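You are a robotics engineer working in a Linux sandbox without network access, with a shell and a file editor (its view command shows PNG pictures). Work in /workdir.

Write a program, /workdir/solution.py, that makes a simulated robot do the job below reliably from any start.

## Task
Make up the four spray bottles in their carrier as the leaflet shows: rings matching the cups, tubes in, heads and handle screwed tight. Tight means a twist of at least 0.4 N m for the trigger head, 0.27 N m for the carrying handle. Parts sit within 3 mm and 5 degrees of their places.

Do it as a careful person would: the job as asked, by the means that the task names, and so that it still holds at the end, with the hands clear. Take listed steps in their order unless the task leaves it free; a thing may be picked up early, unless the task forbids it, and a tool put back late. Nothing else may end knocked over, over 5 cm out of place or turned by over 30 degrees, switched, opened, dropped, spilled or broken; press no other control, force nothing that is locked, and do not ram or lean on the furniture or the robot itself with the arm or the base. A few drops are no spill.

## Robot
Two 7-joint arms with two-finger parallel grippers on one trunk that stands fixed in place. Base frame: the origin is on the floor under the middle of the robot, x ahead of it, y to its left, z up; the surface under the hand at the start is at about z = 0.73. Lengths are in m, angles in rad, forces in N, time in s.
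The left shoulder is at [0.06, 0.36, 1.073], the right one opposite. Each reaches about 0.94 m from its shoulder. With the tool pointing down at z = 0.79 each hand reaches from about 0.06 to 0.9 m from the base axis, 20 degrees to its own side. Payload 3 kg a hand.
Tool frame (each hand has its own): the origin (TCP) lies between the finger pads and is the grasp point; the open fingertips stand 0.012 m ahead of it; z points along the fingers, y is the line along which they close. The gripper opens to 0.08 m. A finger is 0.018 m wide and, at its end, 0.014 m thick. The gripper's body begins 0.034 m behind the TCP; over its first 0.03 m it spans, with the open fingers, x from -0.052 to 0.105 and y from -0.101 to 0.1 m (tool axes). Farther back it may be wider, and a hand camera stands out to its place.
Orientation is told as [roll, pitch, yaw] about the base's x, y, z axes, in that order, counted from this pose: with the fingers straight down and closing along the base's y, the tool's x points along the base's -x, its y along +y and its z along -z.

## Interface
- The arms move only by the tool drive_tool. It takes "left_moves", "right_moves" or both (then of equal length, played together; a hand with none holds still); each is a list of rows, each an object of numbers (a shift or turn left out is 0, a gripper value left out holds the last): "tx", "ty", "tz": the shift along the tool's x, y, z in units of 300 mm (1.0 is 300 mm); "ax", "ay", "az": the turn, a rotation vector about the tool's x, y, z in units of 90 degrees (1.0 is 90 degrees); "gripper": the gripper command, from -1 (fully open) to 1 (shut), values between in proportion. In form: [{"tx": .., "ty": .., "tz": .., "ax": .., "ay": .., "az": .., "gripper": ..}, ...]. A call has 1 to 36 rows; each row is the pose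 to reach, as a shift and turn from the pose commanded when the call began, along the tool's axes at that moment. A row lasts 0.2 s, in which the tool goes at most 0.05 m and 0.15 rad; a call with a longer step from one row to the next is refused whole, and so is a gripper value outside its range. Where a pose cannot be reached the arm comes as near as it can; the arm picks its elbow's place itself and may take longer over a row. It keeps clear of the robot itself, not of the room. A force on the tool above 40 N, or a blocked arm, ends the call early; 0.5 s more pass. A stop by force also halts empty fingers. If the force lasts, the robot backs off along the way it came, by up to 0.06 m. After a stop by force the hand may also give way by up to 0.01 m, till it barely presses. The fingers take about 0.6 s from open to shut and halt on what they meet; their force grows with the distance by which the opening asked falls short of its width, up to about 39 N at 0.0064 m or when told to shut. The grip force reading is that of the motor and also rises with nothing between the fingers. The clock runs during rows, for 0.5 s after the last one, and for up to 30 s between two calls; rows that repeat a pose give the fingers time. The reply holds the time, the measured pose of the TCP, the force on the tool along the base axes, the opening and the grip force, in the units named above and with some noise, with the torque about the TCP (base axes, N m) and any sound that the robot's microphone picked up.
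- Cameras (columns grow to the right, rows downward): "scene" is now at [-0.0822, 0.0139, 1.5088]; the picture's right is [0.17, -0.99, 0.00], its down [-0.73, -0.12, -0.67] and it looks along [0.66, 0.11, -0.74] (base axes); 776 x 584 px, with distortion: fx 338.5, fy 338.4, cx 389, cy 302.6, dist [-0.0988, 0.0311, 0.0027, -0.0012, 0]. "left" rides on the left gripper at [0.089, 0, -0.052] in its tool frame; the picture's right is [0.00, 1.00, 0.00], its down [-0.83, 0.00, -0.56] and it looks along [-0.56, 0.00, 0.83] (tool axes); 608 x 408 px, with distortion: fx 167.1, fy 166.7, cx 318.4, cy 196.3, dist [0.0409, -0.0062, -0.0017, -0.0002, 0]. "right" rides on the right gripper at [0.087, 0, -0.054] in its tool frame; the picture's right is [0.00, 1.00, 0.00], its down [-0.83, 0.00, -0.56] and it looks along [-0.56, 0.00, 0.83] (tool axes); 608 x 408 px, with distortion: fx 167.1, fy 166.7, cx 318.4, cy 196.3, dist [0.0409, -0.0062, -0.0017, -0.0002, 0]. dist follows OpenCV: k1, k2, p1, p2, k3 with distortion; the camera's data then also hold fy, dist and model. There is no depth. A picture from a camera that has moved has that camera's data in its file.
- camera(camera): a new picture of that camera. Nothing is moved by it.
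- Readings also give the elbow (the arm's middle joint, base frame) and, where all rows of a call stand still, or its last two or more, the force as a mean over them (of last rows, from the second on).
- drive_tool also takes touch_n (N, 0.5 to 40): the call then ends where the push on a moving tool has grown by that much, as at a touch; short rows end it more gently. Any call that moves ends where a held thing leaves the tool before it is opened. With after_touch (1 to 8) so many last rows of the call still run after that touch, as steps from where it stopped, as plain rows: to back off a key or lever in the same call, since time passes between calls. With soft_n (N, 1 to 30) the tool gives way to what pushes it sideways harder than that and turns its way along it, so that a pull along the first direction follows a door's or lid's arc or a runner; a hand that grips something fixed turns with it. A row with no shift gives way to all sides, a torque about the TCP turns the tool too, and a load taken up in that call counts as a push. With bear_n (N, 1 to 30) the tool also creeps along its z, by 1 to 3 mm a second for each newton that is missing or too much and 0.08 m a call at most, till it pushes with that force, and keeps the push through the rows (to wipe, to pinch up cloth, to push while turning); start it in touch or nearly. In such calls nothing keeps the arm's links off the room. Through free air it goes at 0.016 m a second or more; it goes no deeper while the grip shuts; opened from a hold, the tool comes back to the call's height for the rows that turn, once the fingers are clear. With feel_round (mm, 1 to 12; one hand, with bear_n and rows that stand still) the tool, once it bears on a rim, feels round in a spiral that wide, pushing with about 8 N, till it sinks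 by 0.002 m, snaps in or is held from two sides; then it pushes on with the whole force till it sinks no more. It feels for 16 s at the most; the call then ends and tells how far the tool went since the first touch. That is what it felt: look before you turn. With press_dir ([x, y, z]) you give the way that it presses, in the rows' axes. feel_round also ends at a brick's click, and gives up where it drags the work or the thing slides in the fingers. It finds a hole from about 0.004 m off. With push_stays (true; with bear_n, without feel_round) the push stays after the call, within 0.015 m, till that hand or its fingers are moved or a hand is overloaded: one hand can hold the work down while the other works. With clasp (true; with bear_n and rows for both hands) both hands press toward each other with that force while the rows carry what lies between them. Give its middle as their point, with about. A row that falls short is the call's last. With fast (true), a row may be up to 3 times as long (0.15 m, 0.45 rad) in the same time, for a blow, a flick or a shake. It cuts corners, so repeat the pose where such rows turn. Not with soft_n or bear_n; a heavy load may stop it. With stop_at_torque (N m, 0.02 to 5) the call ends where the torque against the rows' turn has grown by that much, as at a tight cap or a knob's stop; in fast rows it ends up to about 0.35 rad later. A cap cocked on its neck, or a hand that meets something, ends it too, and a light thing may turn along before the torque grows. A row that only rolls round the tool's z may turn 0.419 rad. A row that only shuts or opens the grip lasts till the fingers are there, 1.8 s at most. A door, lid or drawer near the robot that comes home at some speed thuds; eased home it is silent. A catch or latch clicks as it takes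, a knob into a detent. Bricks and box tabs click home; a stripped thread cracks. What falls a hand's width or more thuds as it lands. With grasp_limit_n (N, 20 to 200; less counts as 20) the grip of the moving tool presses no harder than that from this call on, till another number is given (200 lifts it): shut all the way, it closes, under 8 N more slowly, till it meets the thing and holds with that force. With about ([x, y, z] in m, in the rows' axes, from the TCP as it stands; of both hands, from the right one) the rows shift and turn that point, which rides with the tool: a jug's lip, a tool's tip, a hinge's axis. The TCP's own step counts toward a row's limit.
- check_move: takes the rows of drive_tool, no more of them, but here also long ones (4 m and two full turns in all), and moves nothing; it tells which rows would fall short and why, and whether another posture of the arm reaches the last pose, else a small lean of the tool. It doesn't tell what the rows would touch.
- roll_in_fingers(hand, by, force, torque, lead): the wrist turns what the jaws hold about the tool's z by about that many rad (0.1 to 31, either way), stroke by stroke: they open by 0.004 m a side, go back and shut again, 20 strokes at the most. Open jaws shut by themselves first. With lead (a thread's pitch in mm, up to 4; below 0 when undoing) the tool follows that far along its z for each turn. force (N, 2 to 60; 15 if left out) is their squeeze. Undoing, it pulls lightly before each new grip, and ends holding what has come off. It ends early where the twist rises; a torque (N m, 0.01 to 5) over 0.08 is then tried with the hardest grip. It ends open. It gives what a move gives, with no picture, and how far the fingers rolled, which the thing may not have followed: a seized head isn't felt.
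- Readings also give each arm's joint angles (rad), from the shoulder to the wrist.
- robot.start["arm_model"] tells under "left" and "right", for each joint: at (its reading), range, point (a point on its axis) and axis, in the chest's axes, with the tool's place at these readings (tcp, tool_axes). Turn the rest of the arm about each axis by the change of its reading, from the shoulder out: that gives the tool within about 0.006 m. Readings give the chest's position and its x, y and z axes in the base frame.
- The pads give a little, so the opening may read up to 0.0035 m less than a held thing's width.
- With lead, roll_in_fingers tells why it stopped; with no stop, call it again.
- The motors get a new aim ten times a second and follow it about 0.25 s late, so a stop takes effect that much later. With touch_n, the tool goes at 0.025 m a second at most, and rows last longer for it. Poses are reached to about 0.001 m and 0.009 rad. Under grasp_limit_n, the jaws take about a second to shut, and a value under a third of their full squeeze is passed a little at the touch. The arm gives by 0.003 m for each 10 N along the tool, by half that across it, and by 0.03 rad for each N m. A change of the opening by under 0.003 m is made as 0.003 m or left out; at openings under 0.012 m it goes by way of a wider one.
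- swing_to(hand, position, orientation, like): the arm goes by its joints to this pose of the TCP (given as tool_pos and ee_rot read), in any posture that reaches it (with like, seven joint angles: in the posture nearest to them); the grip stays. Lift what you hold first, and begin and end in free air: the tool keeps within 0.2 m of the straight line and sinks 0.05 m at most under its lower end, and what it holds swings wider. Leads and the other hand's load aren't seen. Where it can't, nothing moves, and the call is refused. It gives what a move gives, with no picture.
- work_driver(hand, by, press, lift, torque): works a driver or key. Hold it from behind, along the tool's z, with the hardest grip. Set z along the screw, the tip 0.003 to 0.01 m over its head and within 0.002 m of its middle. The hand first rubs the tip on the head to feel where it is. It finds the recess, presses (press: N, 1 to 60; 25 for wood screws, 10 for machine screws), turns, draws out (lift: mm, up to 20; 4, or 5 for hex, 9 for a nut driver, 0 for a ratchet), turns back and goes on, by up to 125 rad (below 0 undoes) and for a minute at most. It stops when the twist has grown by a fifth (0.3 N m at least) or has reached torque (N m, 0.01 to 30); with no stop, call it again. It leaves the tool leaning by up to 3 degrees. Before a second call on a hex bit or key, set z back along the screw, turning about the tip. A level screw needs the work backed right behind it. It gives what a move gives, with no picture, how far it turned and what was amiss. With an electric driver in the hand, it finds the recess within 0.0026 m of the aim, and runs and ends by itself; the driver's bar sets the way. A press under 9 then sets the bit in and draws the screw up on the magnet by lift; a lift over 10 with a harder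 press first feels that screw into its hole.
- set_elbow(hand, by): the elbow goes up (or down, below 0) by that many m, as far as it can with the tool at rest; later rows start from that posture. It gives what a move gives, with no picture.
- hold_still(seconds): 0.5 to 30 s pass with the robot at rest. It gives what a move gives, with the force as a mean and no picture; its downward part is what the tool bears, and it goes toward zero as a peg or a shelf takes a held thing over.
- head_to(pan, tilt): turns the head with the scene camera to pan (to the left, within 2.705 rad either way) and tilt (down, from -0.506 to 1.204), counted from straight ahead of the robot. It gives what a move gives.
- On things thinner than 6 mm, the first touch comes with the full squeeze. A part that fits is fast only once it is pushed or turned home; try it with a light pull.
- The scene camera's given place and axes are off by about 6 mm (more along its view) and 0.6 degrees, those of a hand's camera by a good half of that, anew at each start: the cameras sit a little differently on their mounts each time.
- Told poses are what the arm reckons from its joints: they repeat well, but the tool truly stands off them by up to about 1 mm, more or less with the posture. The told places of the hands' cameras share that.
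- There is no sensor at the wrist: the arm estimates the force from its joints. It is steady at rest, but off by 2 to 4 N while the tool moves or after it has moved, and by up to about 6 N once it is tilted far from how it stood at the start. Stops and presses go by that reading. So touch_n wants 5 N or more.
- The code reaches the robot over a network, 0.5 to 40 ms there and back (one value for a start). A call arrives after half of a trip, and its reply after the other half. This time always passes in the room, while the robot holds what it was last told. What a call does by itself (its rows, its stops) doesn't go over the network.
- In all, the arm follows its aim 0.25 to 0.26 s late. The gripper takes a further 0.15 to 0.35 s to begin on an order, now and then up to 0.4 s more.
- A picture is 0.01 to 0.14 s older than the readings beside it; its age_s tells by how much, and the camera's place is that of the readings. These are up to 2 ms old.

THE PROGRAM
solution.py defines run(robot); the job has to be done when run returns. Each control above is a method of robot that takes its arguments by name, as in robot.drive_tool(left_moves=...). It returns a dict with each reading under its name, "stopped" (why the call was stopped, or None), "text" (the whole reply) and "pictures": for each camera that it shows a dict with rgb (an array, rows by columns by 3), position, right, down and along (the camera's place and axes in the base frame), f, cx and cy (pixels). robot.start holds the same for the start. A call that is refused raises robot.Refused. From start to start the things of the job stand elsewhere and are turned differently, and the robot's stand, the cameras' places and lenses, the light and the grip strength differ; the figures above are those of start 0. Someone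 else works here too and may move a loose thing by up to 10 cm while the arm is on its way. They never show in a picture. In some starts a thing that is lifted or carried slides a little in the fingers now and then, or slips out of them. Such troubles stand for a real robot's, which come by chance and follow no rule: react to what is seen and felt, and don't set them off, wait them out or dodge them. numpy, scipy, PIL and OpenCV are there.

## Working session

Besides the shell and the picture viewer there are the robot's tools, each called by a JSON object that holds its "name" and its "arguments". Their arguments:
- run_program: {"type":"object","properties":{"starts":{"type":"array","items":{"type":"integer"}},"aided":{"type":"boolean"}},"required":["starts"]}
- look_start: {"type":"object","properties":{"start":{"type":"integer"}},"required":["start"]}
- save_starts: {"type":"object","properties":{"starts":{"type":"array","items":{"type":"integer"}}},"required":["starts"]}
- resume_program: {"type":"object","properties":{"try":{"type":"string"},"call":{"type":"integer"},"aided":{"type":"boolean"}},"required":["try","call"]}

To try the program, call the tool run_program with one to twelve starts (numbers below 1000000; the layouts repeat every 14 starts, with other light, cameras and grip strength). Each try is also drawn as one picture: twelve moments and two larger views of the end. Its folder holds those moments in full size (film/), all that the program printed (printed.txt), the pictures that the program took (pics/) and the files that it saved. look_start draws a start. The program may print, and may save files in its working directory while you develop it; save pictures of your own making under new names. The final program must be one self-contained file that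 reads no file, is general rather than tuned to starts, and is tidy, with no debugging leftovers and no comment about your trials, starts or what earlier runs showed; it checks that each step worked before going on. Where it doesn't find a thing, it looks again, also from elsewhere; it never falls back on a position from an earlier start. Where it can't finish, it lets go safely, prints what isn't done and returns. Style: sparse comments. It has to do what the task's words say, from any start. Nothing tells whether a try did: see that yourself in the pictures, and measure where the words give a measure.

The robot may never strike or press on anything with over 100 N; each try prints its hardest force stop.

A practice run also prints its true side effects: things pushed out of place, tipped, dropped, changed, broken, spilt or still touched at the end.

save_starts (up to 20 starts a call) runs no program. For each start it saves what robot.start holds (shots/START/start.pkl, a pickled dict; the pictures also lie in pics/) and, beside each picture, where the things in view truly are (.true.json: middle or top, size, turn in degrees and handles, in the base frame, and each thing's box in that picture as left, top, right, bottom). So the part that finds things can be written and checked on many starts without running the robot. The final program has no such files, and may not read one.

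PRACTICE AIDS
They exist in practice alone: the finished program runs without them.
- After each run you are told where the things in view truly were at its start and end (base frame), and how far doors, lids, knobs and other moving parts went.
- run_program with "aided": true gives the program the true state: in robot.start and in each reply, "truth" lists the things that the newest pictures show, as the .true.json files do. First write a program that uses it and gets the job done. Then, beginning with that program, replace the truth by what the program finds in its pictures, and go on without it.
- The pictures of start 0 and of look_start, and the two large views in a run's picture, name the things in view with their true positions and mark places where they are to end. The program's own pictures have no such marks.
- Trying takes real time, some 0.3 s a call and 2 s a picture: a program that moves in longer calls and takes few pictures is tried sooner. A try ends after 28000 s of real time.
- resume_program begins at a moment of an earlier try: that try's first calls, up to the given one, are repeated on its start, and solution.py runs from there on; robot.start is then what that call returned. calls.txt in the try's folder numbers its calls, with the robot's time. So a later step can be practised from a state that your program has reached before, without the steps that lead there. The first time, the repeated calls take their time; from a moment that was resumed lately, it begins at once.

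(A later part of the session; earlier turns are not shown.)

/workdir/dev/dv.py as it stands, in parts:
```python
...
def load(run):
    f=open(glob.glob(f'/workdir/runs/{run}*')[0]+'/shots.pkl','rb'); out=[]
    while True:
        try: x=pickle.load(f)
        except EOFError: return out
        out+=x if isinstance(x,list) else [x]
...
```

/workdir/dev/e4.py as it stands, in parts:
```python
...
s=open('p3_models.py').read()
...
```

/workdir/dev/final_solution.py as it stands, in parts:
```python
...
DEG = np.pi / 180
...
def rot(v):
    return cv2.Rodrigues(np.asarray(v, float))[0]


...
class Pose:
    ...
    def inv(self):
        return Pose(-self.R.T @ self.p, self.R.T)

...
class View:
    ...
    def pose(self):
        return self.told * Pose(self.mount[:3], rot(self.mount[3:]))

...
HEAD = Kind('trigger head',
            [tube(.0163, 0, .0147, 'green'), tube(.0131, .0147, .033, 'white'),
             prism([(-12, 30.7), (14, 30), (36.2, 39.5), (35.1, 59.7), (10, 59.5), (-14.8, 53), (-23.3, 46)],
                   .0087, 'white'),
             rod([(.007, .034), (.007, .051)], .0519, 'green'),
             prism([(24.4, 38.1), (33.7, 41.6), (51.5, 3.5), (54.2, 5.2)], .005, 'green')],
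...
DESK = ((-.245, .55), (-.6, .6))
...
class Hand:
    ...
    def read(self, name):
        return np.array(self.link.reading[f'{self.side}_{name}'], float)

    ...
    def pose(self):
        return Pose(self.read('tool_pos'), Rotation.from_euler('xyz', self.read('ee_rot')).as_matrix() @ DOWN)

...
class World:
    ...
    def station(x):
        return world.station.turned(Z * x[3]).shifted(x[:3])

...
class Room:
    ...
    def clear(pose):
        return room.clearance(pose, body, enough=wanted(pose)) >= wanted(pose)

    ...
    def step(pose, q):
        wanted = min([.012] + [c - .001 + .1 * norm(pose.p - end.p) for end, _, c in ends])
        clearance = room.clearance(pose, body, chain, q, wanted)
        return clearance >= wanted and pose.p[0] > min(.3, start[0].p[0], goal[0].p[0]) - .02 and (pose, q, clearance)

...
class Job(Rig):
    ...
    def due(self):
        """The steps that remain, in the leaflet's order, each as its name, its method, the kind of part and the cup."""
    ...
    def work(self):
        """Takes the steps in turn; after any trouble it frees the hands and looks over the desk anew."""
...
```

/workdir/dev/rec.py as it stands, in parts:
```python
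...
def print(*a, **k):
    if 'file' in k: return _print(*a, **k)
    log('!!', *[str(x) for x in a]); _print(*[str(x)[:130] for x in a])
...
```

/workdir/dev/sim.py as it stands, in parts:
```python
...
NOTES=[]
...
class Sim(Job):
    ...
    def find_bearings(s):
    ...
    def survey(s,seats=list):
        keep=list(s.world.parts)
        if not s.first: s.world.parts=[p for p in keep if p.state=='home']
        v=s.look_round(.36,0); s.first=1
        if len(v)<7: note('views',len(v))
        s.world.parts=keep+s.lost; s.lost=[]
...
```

{"name": "run_program", "arguments": {"starts": [118,120,122,123,124,126]}}

```text
start 118: the program ran to its end; ended at 1656 s after 906 calls; force stops 0; side effects: none; picture: runs/038_start118/film.png
truly, at the start (base frame, m): clear bottle middle [0.521, 0.597, 0.757], turned 177.0 degrees; red neck ring middle [0.38, 0.413, 0.747], turned -47.0 degrees; dip tube middle [0.681, -0.143, 0.818], turned -90.0 degrees; clear bottle middle [0.55, 0.383, 0.816], turned -74.0 degrees; blue neck ring middle [0.465, 0.394, 0.747], turned -40.0 degrees; dip tube middle [0.68, -0.197, 0.818], turned -90.0 degrees; clear bottle middle [0.663, 0.216, 0.816], turned 136.0 degrees; yellow neck ring middle [0.425, 0.124, 0.747], turned -163.0 degrees; dip tube middle [0.68, -0.252, 0.818], turned -90.0 degrees; clear bottle middle [0.675, 0.376, 0.816], turned -104.0 degrees; green neck ring middle [0.435, 0.048, 0.747], turned 93.0 degrees; dip tube middle [0.68, -0.307, 0.818], turned -90.0 degrees; trigger head middle [0.599, -0.288, 0.755], turned 57.0 degrees; trigger head middle [0.512, -0.344, 0.754], turned 96.0 degrees; trigger head middle [0.615, -0.395, 0.75], turned 48.0 degrees; trigger head middle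 [0.408, -0.207, 0.754], turned 97.0 degrees
truly, at the end (base frame, m): clear bottle middle [0.54, 0.11, 0.822], turned -51.0 degrees; red neck ring middle [0.54, 0.11, 0.874], turned -170.0 degrees; dip tube middle [0.541, 0.109, 0.836], turned -170.0 degrees; clear bottle middle [0.645, 0.108, 0.822], turned -175.0 degrees; blue neck ring middle [0.646, 0.109, 0.874], turned -143.0 degrees; dip tube middle [0.539, 0.003, 0.836], turned -102.0 degrees; clear bottle middle [0.644, 0.002, 0.822], turned 73.0 degrees; yellow neck ring middle [0.539, 0.003, 0.874], turned 107.0 degrees; dip tube middle [0.645, 0.108, 0.836], turned -100.0 degrees; clear bottle middle [0.539, 0.003, 0.822], turned 109.0 degrees; green neck ring middle [0.643, 0.003, 0.874], turned 76.0 degrees; dip tube middle [0.643, 0.002, 0.836], turned -126.0 degrees; trigger head middle [0.54, 0.125, 0.915], turned -90.0 degrees; trigger head middle [0.644, -0.014, 0.915], turned 90.0 degrees; trigger head middle [0.539, -0.012, 0.915], turned 89.0 degrees; trigger head middle [0.645, 0.124, 0.915], turned -90.0 degrees
fit: bottle at the yellow cup: the bottle slipped out of the fingers
done

start 120: the program ran to its end; ended at 2184 s after 1280 calls; force stops 0; side effects: none; picture: runs/038_start120/film.png
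truly, at the start (base frame, m): clear bottle middle [0.44, 0.152, 0.816], turned 85.0 degrees; red neck ring middle [0.45, 0.358, 0.747], turned 167.0 degrees; dip tube middle [0.581, -0.193, 0.818], turned -90.0 degrees; clear bottle middle [0.274, 0.249, 0.816], turned 17.0 degrees; blue neck ring middle [0.412, 0.237, 0.747], turned 160.0 degrees; dip tube middle [0.58, -0.247, 0.818], turned -90.0 degrees; clear bottle middle [0.56, 0.19, 0.816], turned -90.0 degrees; yellow neck ring middle [0.304, 0.463, 0.736], turned 104.0 degrees; dip tube middle [0.58, -0.302, 0.818], turned -90.0 degrees; clear bottle middle [0.709, 0.496, 0.757], turned -80.0 degrees; green neck ring middle [0.326, 0.018, 0.747], turned 100.0 degrees; dip tube middle [0.58, -0.358, 0.818], turned -90.0 degrees; trigger head middle [0.476, -0.451, 0.744], turned -54.0 degrees; trigger head middle [0.307, -0.356, 0.754], turned -76.0 degrees; trigger head middle [0.442, -0.184, 0.754], turned -70.0 degrees; trigger head middle [0.435, -0.268, 0.754], turned -1.0 degrees
truly, at the end (base frame, m): clear bottle middle [0.541, 0.058, 0.822], turned 64.0 degrees; red neck ring middle [0.436, 0.057, 0.874], turned -115.0 degrees; dip tube middle [0.542, 0.059, 0.836], turned -98.0 degrees; clear bottle middle [0.435, 0.057, 0.822], turned 36.0 degrees; blue neck ring middle [0.541, 0.059, 0.874], turned 108.0 degrees; dip tube middle [0.542, -0.047, 0.836], turned -138.0 degrees; clear bottle middle [0.543, -0.046, 0.822], turned 178.0 degrees; yellow neck ring middle [0.438, -0.046, 0.874], turned -28.0 degrees; dip tube middle [0.436, 0.057, 0.836], turned -27.0 degrees; clear bottle middle [0.439, -0.047, 0.822], turned -83.0 degrees; green neck ring middle [0.542, -0.047, 0.874], turned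 69.0 degrees; dip tube middle [0.439, -0.047, 0.836], turned -80.0 degrees; trigger head middle [0.439, -0.062, 0.915], turned 90.0 degrees; trigger head middle [0.435, 0.073, 0.915], turned -90.0 degrees; trigger head middle [0.543, -0.062, 0.915], turned 91.0 degrees; trigger head middle [0.541, 0.074, 0.915], turned -89.0 degrees
fit: bottle at the yellow cup: the bottle does not go into its place
fit: yellow ring at the yellow cup: the yellow ring slipped out of the fingers
fit: trigger head at the red cup: the trigger head slipped out of the fingers
fit: trigger head at the red cup: the left hand finds no way
done

start 122: the program ran to its end; ended at 1562 s after 846 calls; force stops 0; side effects: none; picture: runs/038_start122/film.png
truly, at the start (base frame, m): clear bottle middle [0.6, 0.497, 0.757], turned 0.0 degrees; red neck ring middle [0.612, 0.308, 0.747], turned 178.0 degrees; dip tube middle [0.731, -0.243, 0.818], turned -90.0 degrees; clear bottle middle [0.43, 0.299, 0.816], turned -152.0 degrees; blue neck ring middle [0.589, 0.183, 0.747], turned -141.0 degrees; dip tube middle [0.73, -0.297, 0.818], turned -90.0 degrees; clear bottle middle [0.675, 0.16, 0.816], turned -90.0 degrees; yellow neck ring middle [0.505, 0.398, 0.743], turned 114.0 degrees; dip tube middle [0.729, -0.351, 0.818], turned -90.0 degrees; clear bottle middle [0.788, 0.336, 0.805], turned -89.0 degrees; green neck ring middle [0.471, -0.028, 0.747], turned -103.0 degrees; dip tube middle [0.73, -0.408, 0.818], turned -90.0 degrees; trigger head middle [0.584, -0.499, 0.749], turned -124.0 degrees; trigger head middle [0.548, -0.348, 0.754], turned -132.0 degrees; trigger head middle [0.431, -0.1, 0.754], turned -163.0 degrees; trigger head middle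 [0.48, -0.187, 0.754], turned 67.0 degrees
truly, at the end (base frame, m): clear bottle middle [0.589, 0.011, 0.822], turned 29.0 degrees; red neck ring middle [0.588, 0.011, 0.874], turned 119.0 degrees; dip tube middle [0.694, 0.009, 0.836], turned -134.0 degrees; clear bottle middle [0.694, 0.009, 0.822], turned 136.0 degrees; blue neck ring middle [0.694, 0.01, 0.874], turned 104.0 degrees; clear bottle middle [0.694, -0.096, 0.822], turned 171.0 degrees; yellow neck ring middle [0.588, -0.095, 0.874], turned 77.0 degrees; dip tube middle [0.59, 0.011, 0.836], turned -149.0 degrees; clear bottle middle [0.588, -0.095, 0.822], turned -108.0 degrees; green neck ring middle [0.694, -0.096, 0.874], turned -157.0 degrees; dip tube middle [0.588, -0.095, 0.836], turned -98.0 degrees; trigger head middle [0.589, 0.026, 0.915], turned -91.0 degrees; trigger head middle [0.588, -0.11, 0.915], turned 89.0 degrees; trigger head middle [0.694, 0.025, 0.915], turned -91.0 degrees; trigger head middle [0.694, -0.112, 0.915], turned 90.0 degrees; carrying handle middle [0.64, -0.044, 0.884], turned -76.0 degrees
done

start 123: the program ran to its end; ended at 1559 s after 850 calls; force stops 0; side effects: none; picture: runs/038_start123/film.png
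truly, at the start (base frame, m): clear bottle middle [0.508, 0.155, 0.816], turned -76.0 degrees; red neck ring middle [0.637, 0.255, 0.747], turned -110.0 degrees; dip tube middle [0.731, -0.243, 0.818], turned -90.0 degrees; clear bottle middle [0.506, 0.49, 0.757], turned -176.0 degrees; blue neck ring middle [0.429, -0.134, 0.747], turned 104.0 degrees; dip tube middle [0.73, -0.297, 0.818], turned -90.0 degrees; clear bottle middle [0.686, 0.137, 0.816], turned 57.0 degrees; yellow neck ring middle [0.494, 0.239, 0.747], turned 92.0 degrees; dip tube middle [0.729, -0.352, 0.818], turned -90.0 degrees; clear bottle middle [0.71, 0.245, 0.816], turned -90.0 degrees; green neck ring middle [0.415, 0.214, 0.745], turned 87.0 degrees; dip tube middle [0.73, -0.408, 0.818], turned -90.0 degrees; trigger head middle [0.626, -0.42, 0.756], turned -88.0 degrees; trigger head middle [0.457, -0.252, 0.754], turned -21.0 degrees; trigger head middle [0.664, -0.237, 0.754], turned 101.0 degrees; trigger head middle [0.464, -0.375, 0.754], turned 35.0 degrees
truly, at the end (base frame, m): clear bottle middle [0.694, -0.098, 0.822], turned 86.0 degrees; red neck ring middle [0.586, 0.009, 0.874], turned 47.0 degrees; dip tube middle [0.692, 0.005, 0.836], turned -110.0 degrees; clear bottle middle [0.586, 0.008, 0.822], turned 48.0 degrees; blue neck ring middle [0.693, 0.005, 0.874], turned 143.0 degrees; dip tube middle [0.693, -0.098, 0.836], turned -161.0 degrees; clear bottle middle [0.692, 0.006, 0.822], turned 8.0 degrees; yellow neck ring middle [0.587, -0.094, 0.874], turned 28.0 degrees; dip tube middle [0.586, 0.009, 0.836], turned -161.0 degrees; clear bottle middle [0.587, -0.095, 0.822], turned -64.0 degrees; green neck ring middle [0.694, -0.099, 0.874], turned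 -143.0 degrees; dip tube middle [0.588, -0.094, 0.836], turned -80.0 degrees; trigger head middle [0.586, 0.024, 0.915], turned -90.0 degrees; trigger head middle [0.692, 0.021, 0.915], turned -90.0 degrees; trigger head middle [0.587, -0.11, 0.915], turned 89.0 degrees; trigger head middle [0.694, -0.113, 0.915], turned 91.0 degrees
done

start 124: the program ran to its end; ended at 1720 s after 924 calls; force stops 0; side effects: none; picture: runs/038_start124/film.png
truly, at the start (base frame, m): clear bottle middle [0.547, 0.271, 0.816], turned 140.0 degrees; red neck ring middle [0.421, 0.252, 0.747], turned -170.0 degrees; dip tube middle [0.681, -0.293, 0.818], turned -90.0 degrees; clear bottle middle [0.373, 0.426, 0.757], turned 1.0 degrees; blue neck ring middle [0.366, -0.028, 0.746], turned 76.0 degrees; dip tube middle [0.68, -0.347, 0.818], turned -90.0 degrees; clear bottle middle [0.66, 0.09, 0.816], turned -90.0 degrees; yellow neck ring middle [0.359, 0.175, 0.744], turned 30.0 degrees; dip tube middle [0.68, -0.402, 0.818], turned -90.0 degrees; clear bottle middle [0.804, 0.174, 0.757], turned -95.0 degrees; green neck ring middle [0.439, -0.001, 0.747], turned 138.0 degrees; dip tube middle [0.68, -0.458, 0.818], turned -90.0 degrees; trigger head middle [0.399, -0.166, 0.754], turned 135.0 degrees; trigger head middle [0.552, -0.489, 0.754], turned -44.0 degrees; trigger head middle [0.573, -0.284, 0.755], turned 112.0 degrees; trigger head middle [0.396, -0.299, 0.754], turned -9.0 degrees
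truly, at the end (base frame, m): clear bottle middle [0.642, -0.044, 0.822], turned 163.0 degrees; red neck ring middle [0.539, -0.041, 0.874], turned 70.0 degrees; dip tube middle [0.641, -0.044, 0.836], turned -115.0 degrees; clear bottle middle [0.536, -0.147, 0.822], turned -126.0 degrees; blue neck ring middle [0.641, -0.044, 0.874], turned 114.0 degrees; dip tube middle [0.642, -0.148, 0.836], turned -172.0 degrees; clear bottle middle [0.643, -0.149, 0.822], turned 160.0 degrees; yellow neck ring middle [0.537, -0.146, 0.874], turned 25.0 degrees; dip tube middle [0.539, -0.042, 0.836], turned -154.0 degrees; clear bottle middle [0.538, -0.042, 0.822], turned 72.0 degrees; green neck ring middle [0.643, -0.149, 0.874], turned -1.0 degrees; dip tube middle [0.535, -0.147, 0.836], turned -69.0 degrees; trigger head middle [0.642, -0.029, 0.915], turned -91.0 degrees; trigger head middle [0.538, -0.026, 0.915], turned -91.0 degrees; trigger head middle [0.536, -0.162, 0.915], turned 89.0 degrees; trigger head middle [0.643, -0.164, 0.915], turned 90.0 degrees
fit: bottle at the red cup: the bottle is not where it should be
done

start 126: the program ran to its end; ended at 3086 s after 1680 calls; force stops 0; side effects: set head on the floor; picture: runs/038_start126/film.png
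truly, at the start (base frame, m): clear bottle middle [0.498, 0.268, 0.816], turned 179.0 degrees; red neck ring middle [0.423, 0.433, 0.747], turned 9.0 degrees; dip tube middle [0.731, -0.143, 0.818], turned -90.0 degrees; clear bottle middle [0.422, 0.209, 0.816], turned 177.0 degrees; blue neck ring middle [0.501, 0.149, 0.747], turned -127.0 degrees; dip tube middle [0.73, -0.197, 0.818], turned -90.0 degrees; clear bottle middle [0.71, 0.24, 0.816], turned -90.0 degrees; yellow neck ring middle [0.449, 0.359, 0.747], turned 85.0 degrees; dip tube middle [0.729, -0.252, 0.818], turned -90.0 degrees; clear bottle middle [0.869, 0.319, 0.756], turned -97.0 degrees; green neck ring middle [0.612, 0.324, 0.747], turned -129.0 degrees; dip tube middle [0.73, -0.308, 0.818], turned -90.0 degrees; trigger head middle [0.44, -0.088, 0.754], turned 53.0 degrees; trigger head middle [0.539, -0.265, 0.754], turned 69.0 degrees; trigger head middle [0.525, -0.088, 0.754], turned 158.0 degrees; trigger head middle [0.426, -0.205, 0.753], turned 106.0 degrees
truly, at the end (base frame, m): clear bottle middle [0.693, 0.108, 0.822], turned 127.0 degrees; red neck ring middle [0.586, 0.109, 0.874], turned -145.0 degrees; dip tube middle [0.692, 0.108, 0.836], turned -115.0 degrees; clear bottle middle [0.587, 0.003, 0.822], turned 176.0 degrees; blue neck ring middle [0.693, 0.109, 0.874], turned -169.0 degrees; dip tube middle [0.695, 0.003, 0.836], turned -165.0 degrees; clear bottle middle [0.694, 0.002, 0.822], turned -179.0 degrees; yellow neck ring middle [0.588, 0.003, 0.874], turned 25.0 degrees; dip tube middle [0.586, 0.109, 0.836], turned -171.0 degrees; clear bottle middle [0.586, 0.109, 0.822], turned -29.0 degrees; green neck ring middle [0.694, 0.002, 0.874],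 turned -157.0 degrees; dip tube middle [0.588, 0.003, 0.836], turned -51.0 degrees; trigger head middle [0.275, 0.058, 0.03], turned -29.0 degrees; trigger head middle [0.694, -0.013, 0.915], turned 90.0 degrees; trigger head middle [0.693, 0.123, 0.915], turned -90.0 degrees; trigger head middle [0.586, 0.124, 0.915], turned -90.0 degrees
fit: bottle at the red cup: the bottle slipped out of the fingers
fit: trigger head at the blue cup: the trigger head slipped out of the fingers
fit: trigger head at the green cup: the trigger head can not be put in place as it is held
fit: trigger head at the yellow cup: none is to be seen
fit: trigger head at the yellow cup: none is to be seen
fit: trigger head at the yellow cup: none is to be seen
fit: trigger head at the yellow cup: none is to be seen
fit: trigger head at the yellow cup: none is to be seen
fit: trigger head at the yellow cup: none is to be seen
fit: trigger head at the yellow cup: none is to be seen
fit: trigger head at the yellow cup: none is to be seen
fit: trigger head at the yellow cup: none is to be seen
fit: trigger head at the yellow cup: none is to be seen
not done: fit: trigger head at the yellow cup; run down: trigger head at the yellow cup; tighten: trigger head at the yellow cup; aim nozzle: trigger head at the yellow cup; fit: handle; screw handle: handle
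```

View /workdir/runs/038_start126/film.png

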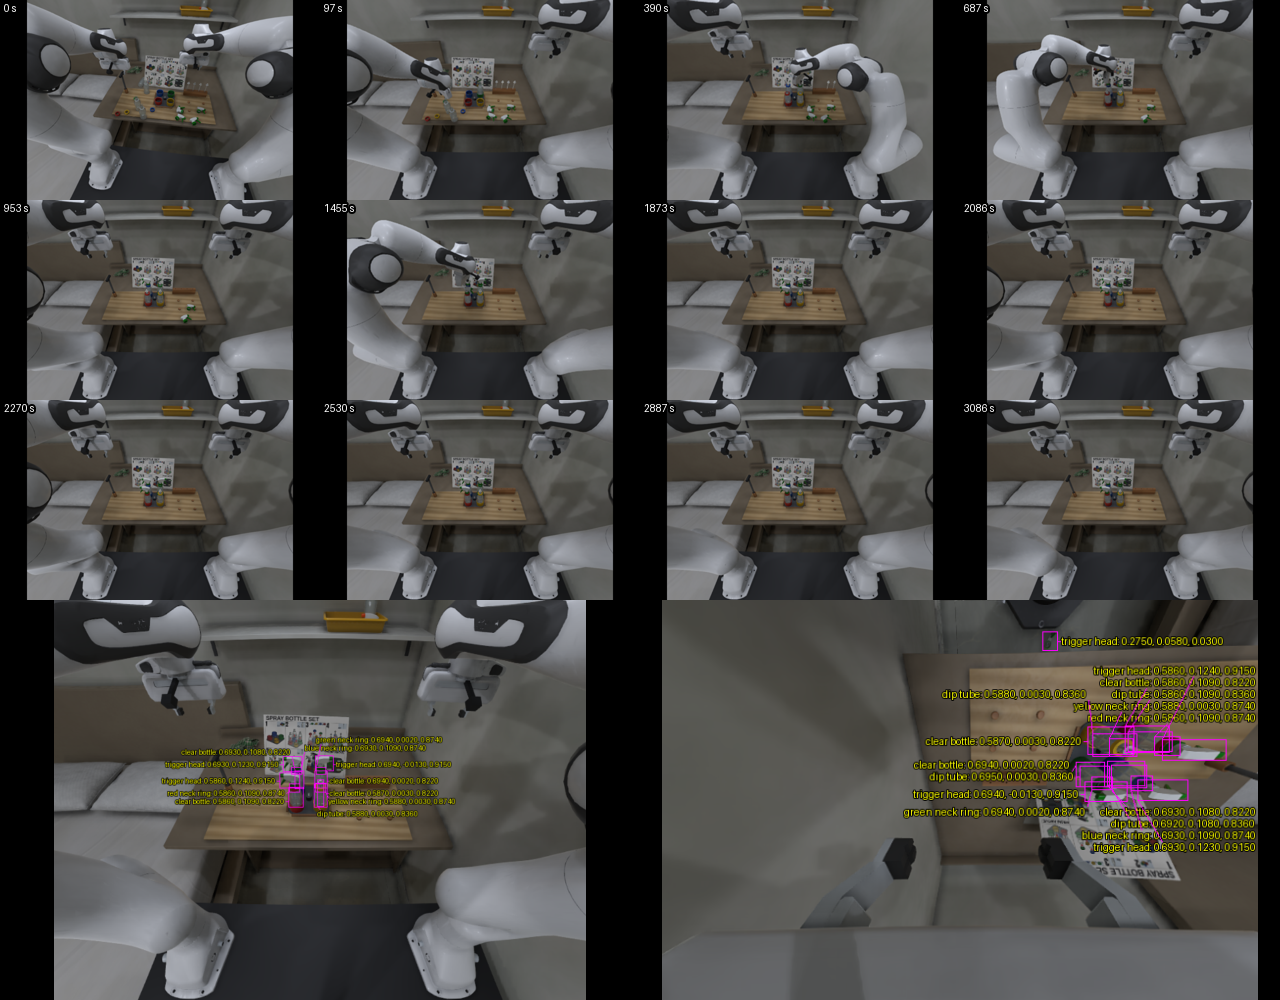

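```bash
cd /workdir/runs/038_start126; head -3 calls.txt | cut -c1-250; grep -n -i "left the tool\|thud\|sound" calls.txt | cut -c1-250 | head; ls pics | grep png | sort -n | tr '\n' ' ' | cut -c1-1900
```

```text
1 1.4 s drive_tool
2 2.7 s drive_tool
3 3.4 s swing_to
000_left.png 000_right.png 000_scene.png 009_scene.png 013_left.png 015_left.png 018_left.png 024_right.png 027_right.png 029_right.png 035_left.png 039_left.png 042_left.png 048_right.png 051_right.png 054_right.png 058_scene.png 062_left.png 072_left.png 079_left.png 083_left.png 092_left.png 100_left.png 103_left.png 113_left.png 122_left.png 126_left.png 138_left.png 141_left.png 145_left.png 150_right.png 153_right.png 157_right.png 160_scene.png 164_left.png 175_left.png 182_left.png 186_left.png 193_left.png 202_left.png 205_left.png 215_left.png 222_left.png 226_left.png 235_left.png 243_left.png 247_left.png 254_left.png 261_left.png 266_right.png 274_right.png 284_right.png 287_right.png 294_right.png 303_right.png 306_right.png 314_right.png 324_right.png 327_right.png 336_right.png 345_right.png 351_left.png 362_left.png 365_left.png 369_left.png 374_right.png 377_right.png 380_right.png 383_scene.png 386_left.png 390_left.png 393_left.png 398_right.png 401_right.png 404_right.png 407_scene.png 411_left.png 414_left.png 417_left.png 422_right.png 425_right.png 428_right.png 431_scene.png 437_left.png 446_left.png 452_left.png 457_left.png 475_left.png 493_right.png 525_left.png 538_right.png 547_right.png 551_right.png 561_left.png 564_left.png 567_left.png 572_right.png 575_right.png 578_right.png 581_scene.png 584_left.png 587_left.png 590_left.png 595_right.png 598_right.png 601_right.png 604_scene.png 607_left.png 610_left.png 613_left.png 618_right.png 621_right.png 624_right.png 628_scene.png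 631_right.png 640_right.png 648_right.png 684_right.png 691_right.png 695_right.png 714_right.png 732_left.png 769_right.png 780_right.png 788_right.png 795_right.png 802_right.png 807_left.png 826_left.png 842_right.png 885_left.png 897_left.png 900_left.png 903_left.png 908_right.png 911_right.png 914_right.png 917_scene.png 920_left.png 923_left.png 926_left.
```

```bash
cd /workdir/runs/038_start126; sed -n '346,363p' calls.txt | tr '\n' ';'; ls film; python3 - <<'EOF'
import json,cv2,numpy as np
for n in ('351_left','362_left'):
    j=json.load(open(f'pics/{n}.json')); print(n,{k:j[k] for k in j if k in('position','along')})
ims=[cv2.resize(cv2.imread(f'pics/{n}.png'),(560,400)) for n in ('160_scene','351_left','362_left','383_scene')]
a=[cv2.resize(cv2.imread(f'pics/{n}.png')[180:420,200:560],(560,400)) for n in ('160_scene','383_scene')]
ims[0],ims[3]=a
cv2.imwrite('/workdir/dev/a.png',np.clip(np.vstack([np.hstack(ims[:2]),np.hstack(ims[2:])])*1.5,0,255).astype(np.uint8))
EOF
```

```text
346 518.5 s check_move;347 520.4 s drive_tool;348 520.4 s camera;349 520.5 s check_move;350 522.4 s drive_tool;351 522.4 s camera;352 522.5 s check_move;353 524.8 s drive_tool;354 524.9 s check_move;355 527.8 s drive_tool;356 527.8 s camera;357 527.9 s check_move;358 530.0 s drive_tool;359 530.0 s camera;360 530.1 s check_move;361 531.8 s drive_tool;362 531.8 s camera;363 531.9 s check_move;00_0s.png
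01_97s.png
02_390s.png
03_687s.png
04_953s.png
05_1455s.png
06_1873s.png
07_2086s.png
08_2270s.png
09_2530s.png
10_2887s.png
11_3086s.png
351_left {'position': [0.413, -0.0465, 0.9013], 'along': [0.1011, -0.0771, -0.9919]}
362_left {'position': [0.3724, 0.2758, 1.1008], 'along': [0.4098, -0.001, -0.9122]}
```

View /workdir/dev/a.png

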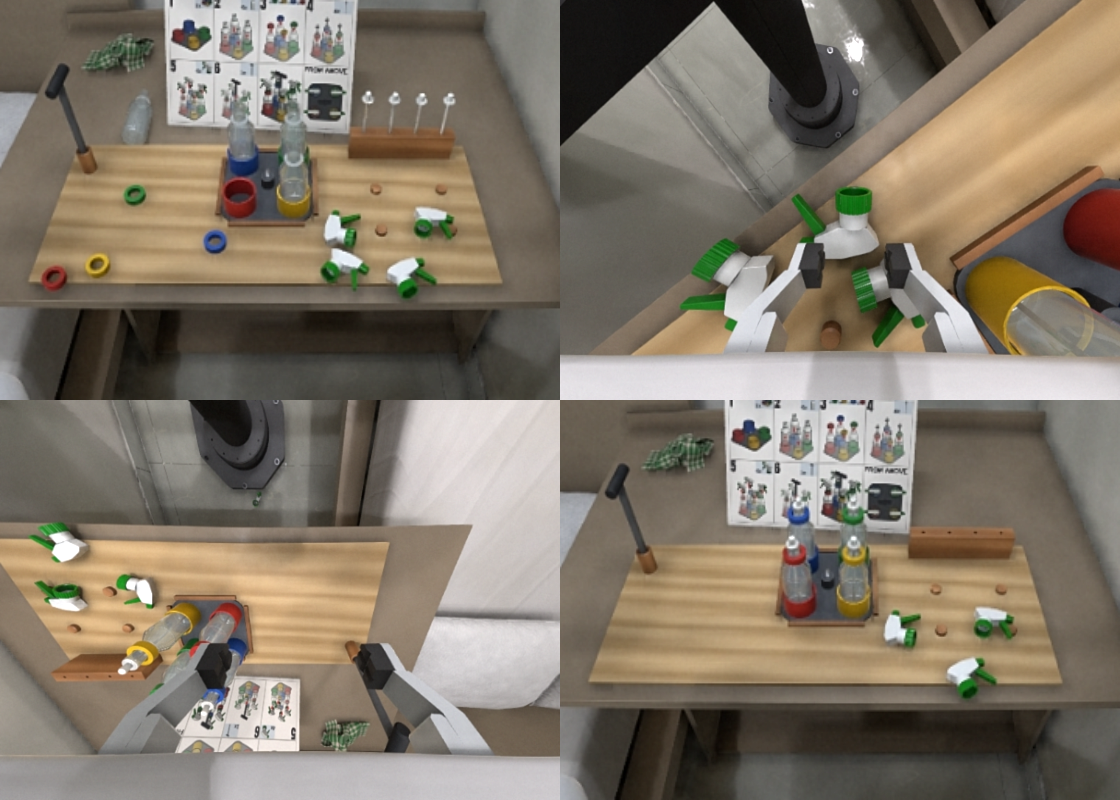

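```bash
cd /workdir/runs/038_start126; python3 - <<'EOF'
import glob,os
pics=sorted((int(os.path.basename(p).split('_')[0]),p) for p in glob.glob('pics/*.png'))[3:]
L=open('calls.txt').read().split('\n'); cams=[i for i,l in enumerate(L) if l.endswith('camera')]
k=[n for n,_ in pics].index(351); print(len(pics),len(cams),' ; '.join(L[cams[k]-3:cams[k+1]+1]))
EOF
cd /workdir/dev; cat > z11.py <<'EOF'
"""how far loads go beyond the desk's front edge"""
from sim import *
import warnings; warnings.simplefilter('ignore')
import dv
OUT=[]
_f=Sim.follow
def follow(s,hand,steps,gap):
    if hand.load:
        P=np.array([s.world.station.inv()((p*hand.hold)(hand.load.kind.middle)) for p,_,_ in steps])
        d=np.minimum(P[:,0]-DESK[0][0],DESK[1][1]-P[:,1]); i=d.argmin()
        risk=(d-.5*P[:,2]); j=risk.argmin()
        if risk[j]<.02: OUT.append(f'{hand.load.kind.name[:6]} {hand.side[0]} start d{d[0]:.2f} min d{d[i]:.2f} z{P[i,2]:.2f} worst d{d[j]:.2f} z{P[j,2]:.2f} n{len(steps)}')
    return _f(s,hand,steps,gap)
Sim.follow=follow
_t=Sim.take
def take(s,step,kind,i):
    if step==s.fit: return _t(s,step,kind,i)
    part=s.part(kind,i); part.done.add(step.__name__)
    if kind is HEAD: part.pose=Pose(part.pose.p,rot(Z*(90 if i%2==0 else -90)*DEG))
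Sim.take=take
for n in eval(sys.argv[1]):
    OUT.clear(); job=Sim(n); job.audit=False; t=time.time(); job.find_bearings(); job.survey(); job.work()
    builtins.print('L',n,'%.0fs t%.0f'%(time.time()-t,job.link.robot.t),len(job.due()),[x[:70] for x in NOTES],*OUT,sep='\n  ' if 0 else ' | ',flush=True)
EOF
(timeout 200 python3 z11.py "[0,1,2]" > o1.txt 2>&1 &  timeout 200 python3 z11.py "[3,8,12]" > o2.txt 2>&1; wait); cat o1.txt o2.txt
```

```text
377 377 308 459.3 s drive_tool ; 309 459.4 s check_move ; 310 463.7 s drive_tool ; 311 463.7 s camera ; 312 465.1 s drive_tool ; 313 467.2 s drive_tool ; 314 468.4 s drive_tool ; 315 469.7 s drive_tool ; 316 469.9 s check_move ; 317 471.6 s drive_tool ; 318 472.9 s drive_tool ; 319 474.8 s drive_tool ; 320 474.9 s check_move ; 321 477.4 s drive_tool ; 322 477.4 s camera
L | 0 | 31s t571 | 0 | [] | bottle l start d0.03 min d0.03 z0.11 worst d0.03 z0.11 n17 | red ri l start d0.03 min d0.03 z0.04 worst d0.03 z0.04 n24 | trigge l start d0.05 min d0.05 z0.04 worst d0.07 z0.16 n28 | trigge r start d0.03 min d0.03 z0.04 worst d0.09 z0.19 n28
L | 1 | 42s t573 | 0 | [] | bottle l start d0.04 min d0.04 z0.11 worst d0.04 z0.11 n25 | red ri l start d0.03 min d0.03 z0.04 worst d0.03 z0.04 n17 | trigge l start d0.11 min d0.11 z0.04 worst d0.12 z0.21 n26 | trigge r start d0.10 min d0.10 z0.04 worst d0.16 z0.28 n37 | trigge l start d0.09 min d0.09 z0.04 worst d0.15 z0.28 n37
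L | 2 | 52s t657 | 0 | [] | green  l start d0.01 min d0.01 z0.03 worst d0.01 z0.03 n31 | yellow l start d0.02 min d0.02 z0.03 worst d0.02 z0.03 n25 | trigge l start d0.11 min d0.10 z0.06 worst d0.10 z0.23 n31 | trigge l start d0.10 min d0.10 z0.04 worst d0.14 z0.27 n38
L | 3 | 34s t602 | 0 | [] | bottle r start d0.03 min d0.03 z0.11 worst d0.03 z0.11 n19 | blue r l start d0.02 min d0.02 z0.04 worst d0.02 z0.04 n24 | trigge l start d0.06 min d0.06 z0.04 worst d0.10 z0.20 n28 | trigge r start d0.26 min d0.11 z0.18 worst d0.12 z0.20 n42 | trigge l start d0.11 min d0.11 z0.04 worst d0.13 z0.25 n27
L | 8 | 37s t576 | 0 | [] | bottle l start d0.03 min d0.03 z0.11 worst d0.03 z0.11 n16 | trigge r start d0.06 min d0.06 z0.04 worst d0.13 z0.25 n37
L | 12 | 43s t616 | 0 | [] | bottle l start d0.03 min d0.03 z0.05 worst d0.04 z0.09 n39 | blue r l start d0.02 min d0.02 z0.03 worst d0.02 z0.03 n25 | yellow r start d0.01 min d0.01 z0.03 worst d0.01 z0.03 n25 | trigge l start d0.05 min d0.05 z0.04 worst d0.07 z0.19 n30 | trigge r start d0.05 min d0.05 z0.04 worst d0.08 z0.18 n28 | trigge r start d0.23 min d0.10 z0.07 worst d0.14 z0.25 n42 | trigge l start d0.10 min d0.10 z0.04 worst d0.14 z0.26 n32
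```

```bash
cd /workdir/runs; python3 - <<'EOF'
import glob,cv2,numpy as np,json,os
ims=[]
for d in ['036_start139','036_start113','036_start114','036_start116','036_start117','038_start118','038_start120','038_start122','038_start123','038_start124']:
    f=sorted(glob.glob(d+'/film/*.png'))[-1]; im=cv2.imread(f); H,W=im.shape[:2]
    hsv=cv2.cvtColor(im,cv2.COLOR_BGR2HSV); m=(hsv[...,1]>130)&(hsv[...,0]>100)&(hsv[...,0]<125)&(hsv[...,2]>40); m[:H//4]=0; m[3*H//4:]=0
    y,x=np.median(np.argwhere(m),0).astype(int); s=int(W*.085)
    c=cv2.resize(im[y-int(1.5*s):y+s,x-s+10:x+s+10],(280,350),interpolation=cv2.INTER_CUBIC)
    c=np.clip(c*1.35,0,255).astype(np.uint8); cv2.putText(c,d[-3:],(4,18),0,.6,(0,255,255),2); ims.append(c)
cv2.imwrite('/workdir/dev/a.png',np.vstack([np.hstack(ims[:5]),np.hstack(ims[5:])]))
EOF
for s in 139 113 114 116 117; do echo $s $(grep "\] handle" 036_start$s/log.txt | sed -n '1p;$p' | sed 's/.*\] handle//; s/  */ /g' | cut -c1-90); done
```

```text
139 -200.0 [0.7398 0.0044 0.9885] [-2.1 0.4 7.5] 0.15 -0.04 0.021 None -168.7249 [0.7401 0.0048 0.9835] [-1.7 1.2 5.5] 0.09 0.88 0.0225 None
113 -200.0 [0.6401 0.0552 0.9898] [-2. -1. 5.8] -0.05 0.06 0.0208 None -166.3185 [0.6399 0.0551 0.9842] [-0.7 0.7 5.1] -0.02 1.04 0.0216 None
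114 -190.0 [0.5911 0.0534 0.9897] [-2.7 -5.3 6.5] 0.05 -0.01 0.0209 None -177.2599 [0.5903 0.0549 0.9848] [-0.8 -1.5 3.6] 0.15 1.03 0.0217 None
116 -200.0 [0.6399 0.0045 0.989 ] [1.1 2.4 3.5] 0.14 -0.16 0.0208 None -166.7773 [0.6402 0.0054 0.9847] [-2.1 2.3 2.9] -0.12 1.05 0.0217 None
117 -200.0 [0.6904 0.0066 0.9897] [-4. 0.6 2.9] -0.01 -0.07 0.0208 None -165.706 [0.6902 0.0055 0.9853] [-1. -1.1 2.3] -0.16 1.02 0.0211 None
```

View /workdir/dev/a.png

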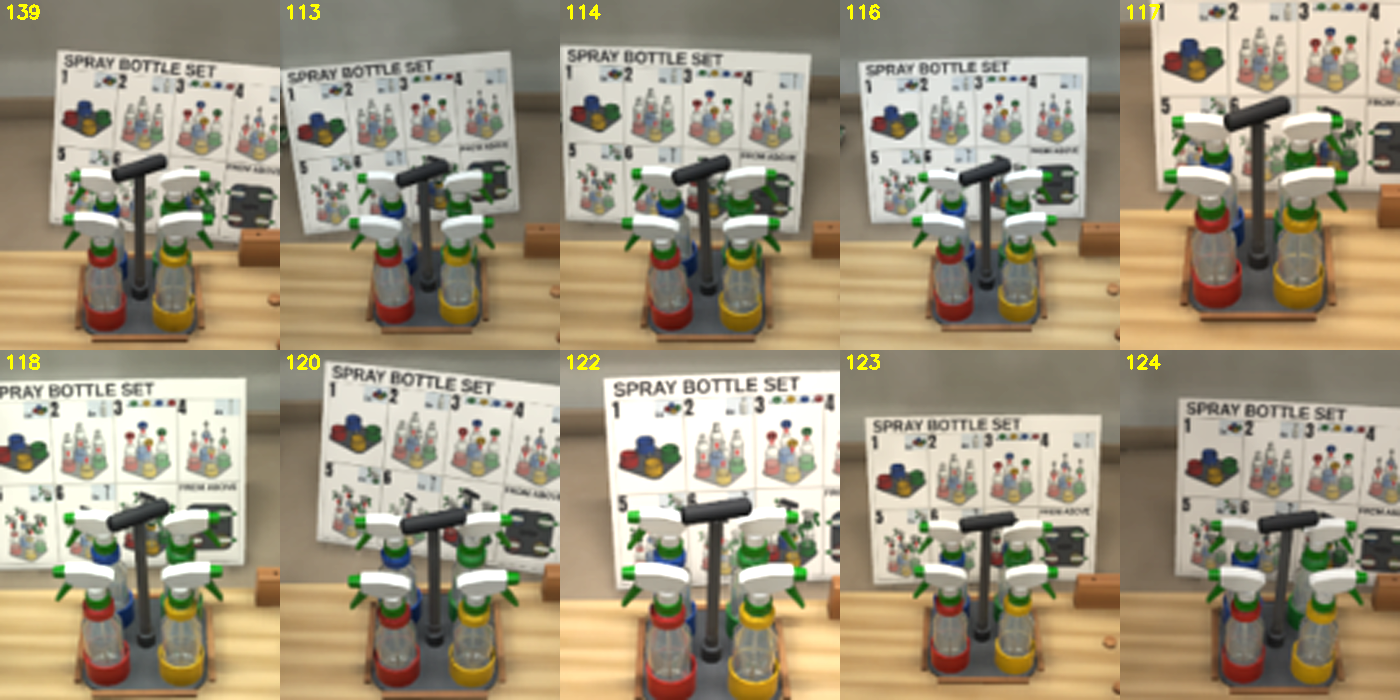

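```bash
cd /workdir; cmp solution.py runs/038_start118/solution.py && cmp solution.py dev/final_solution.py && echo identical; grep -c "open(\|pickle\|truth" solution.py
```

```text
identical
0
```

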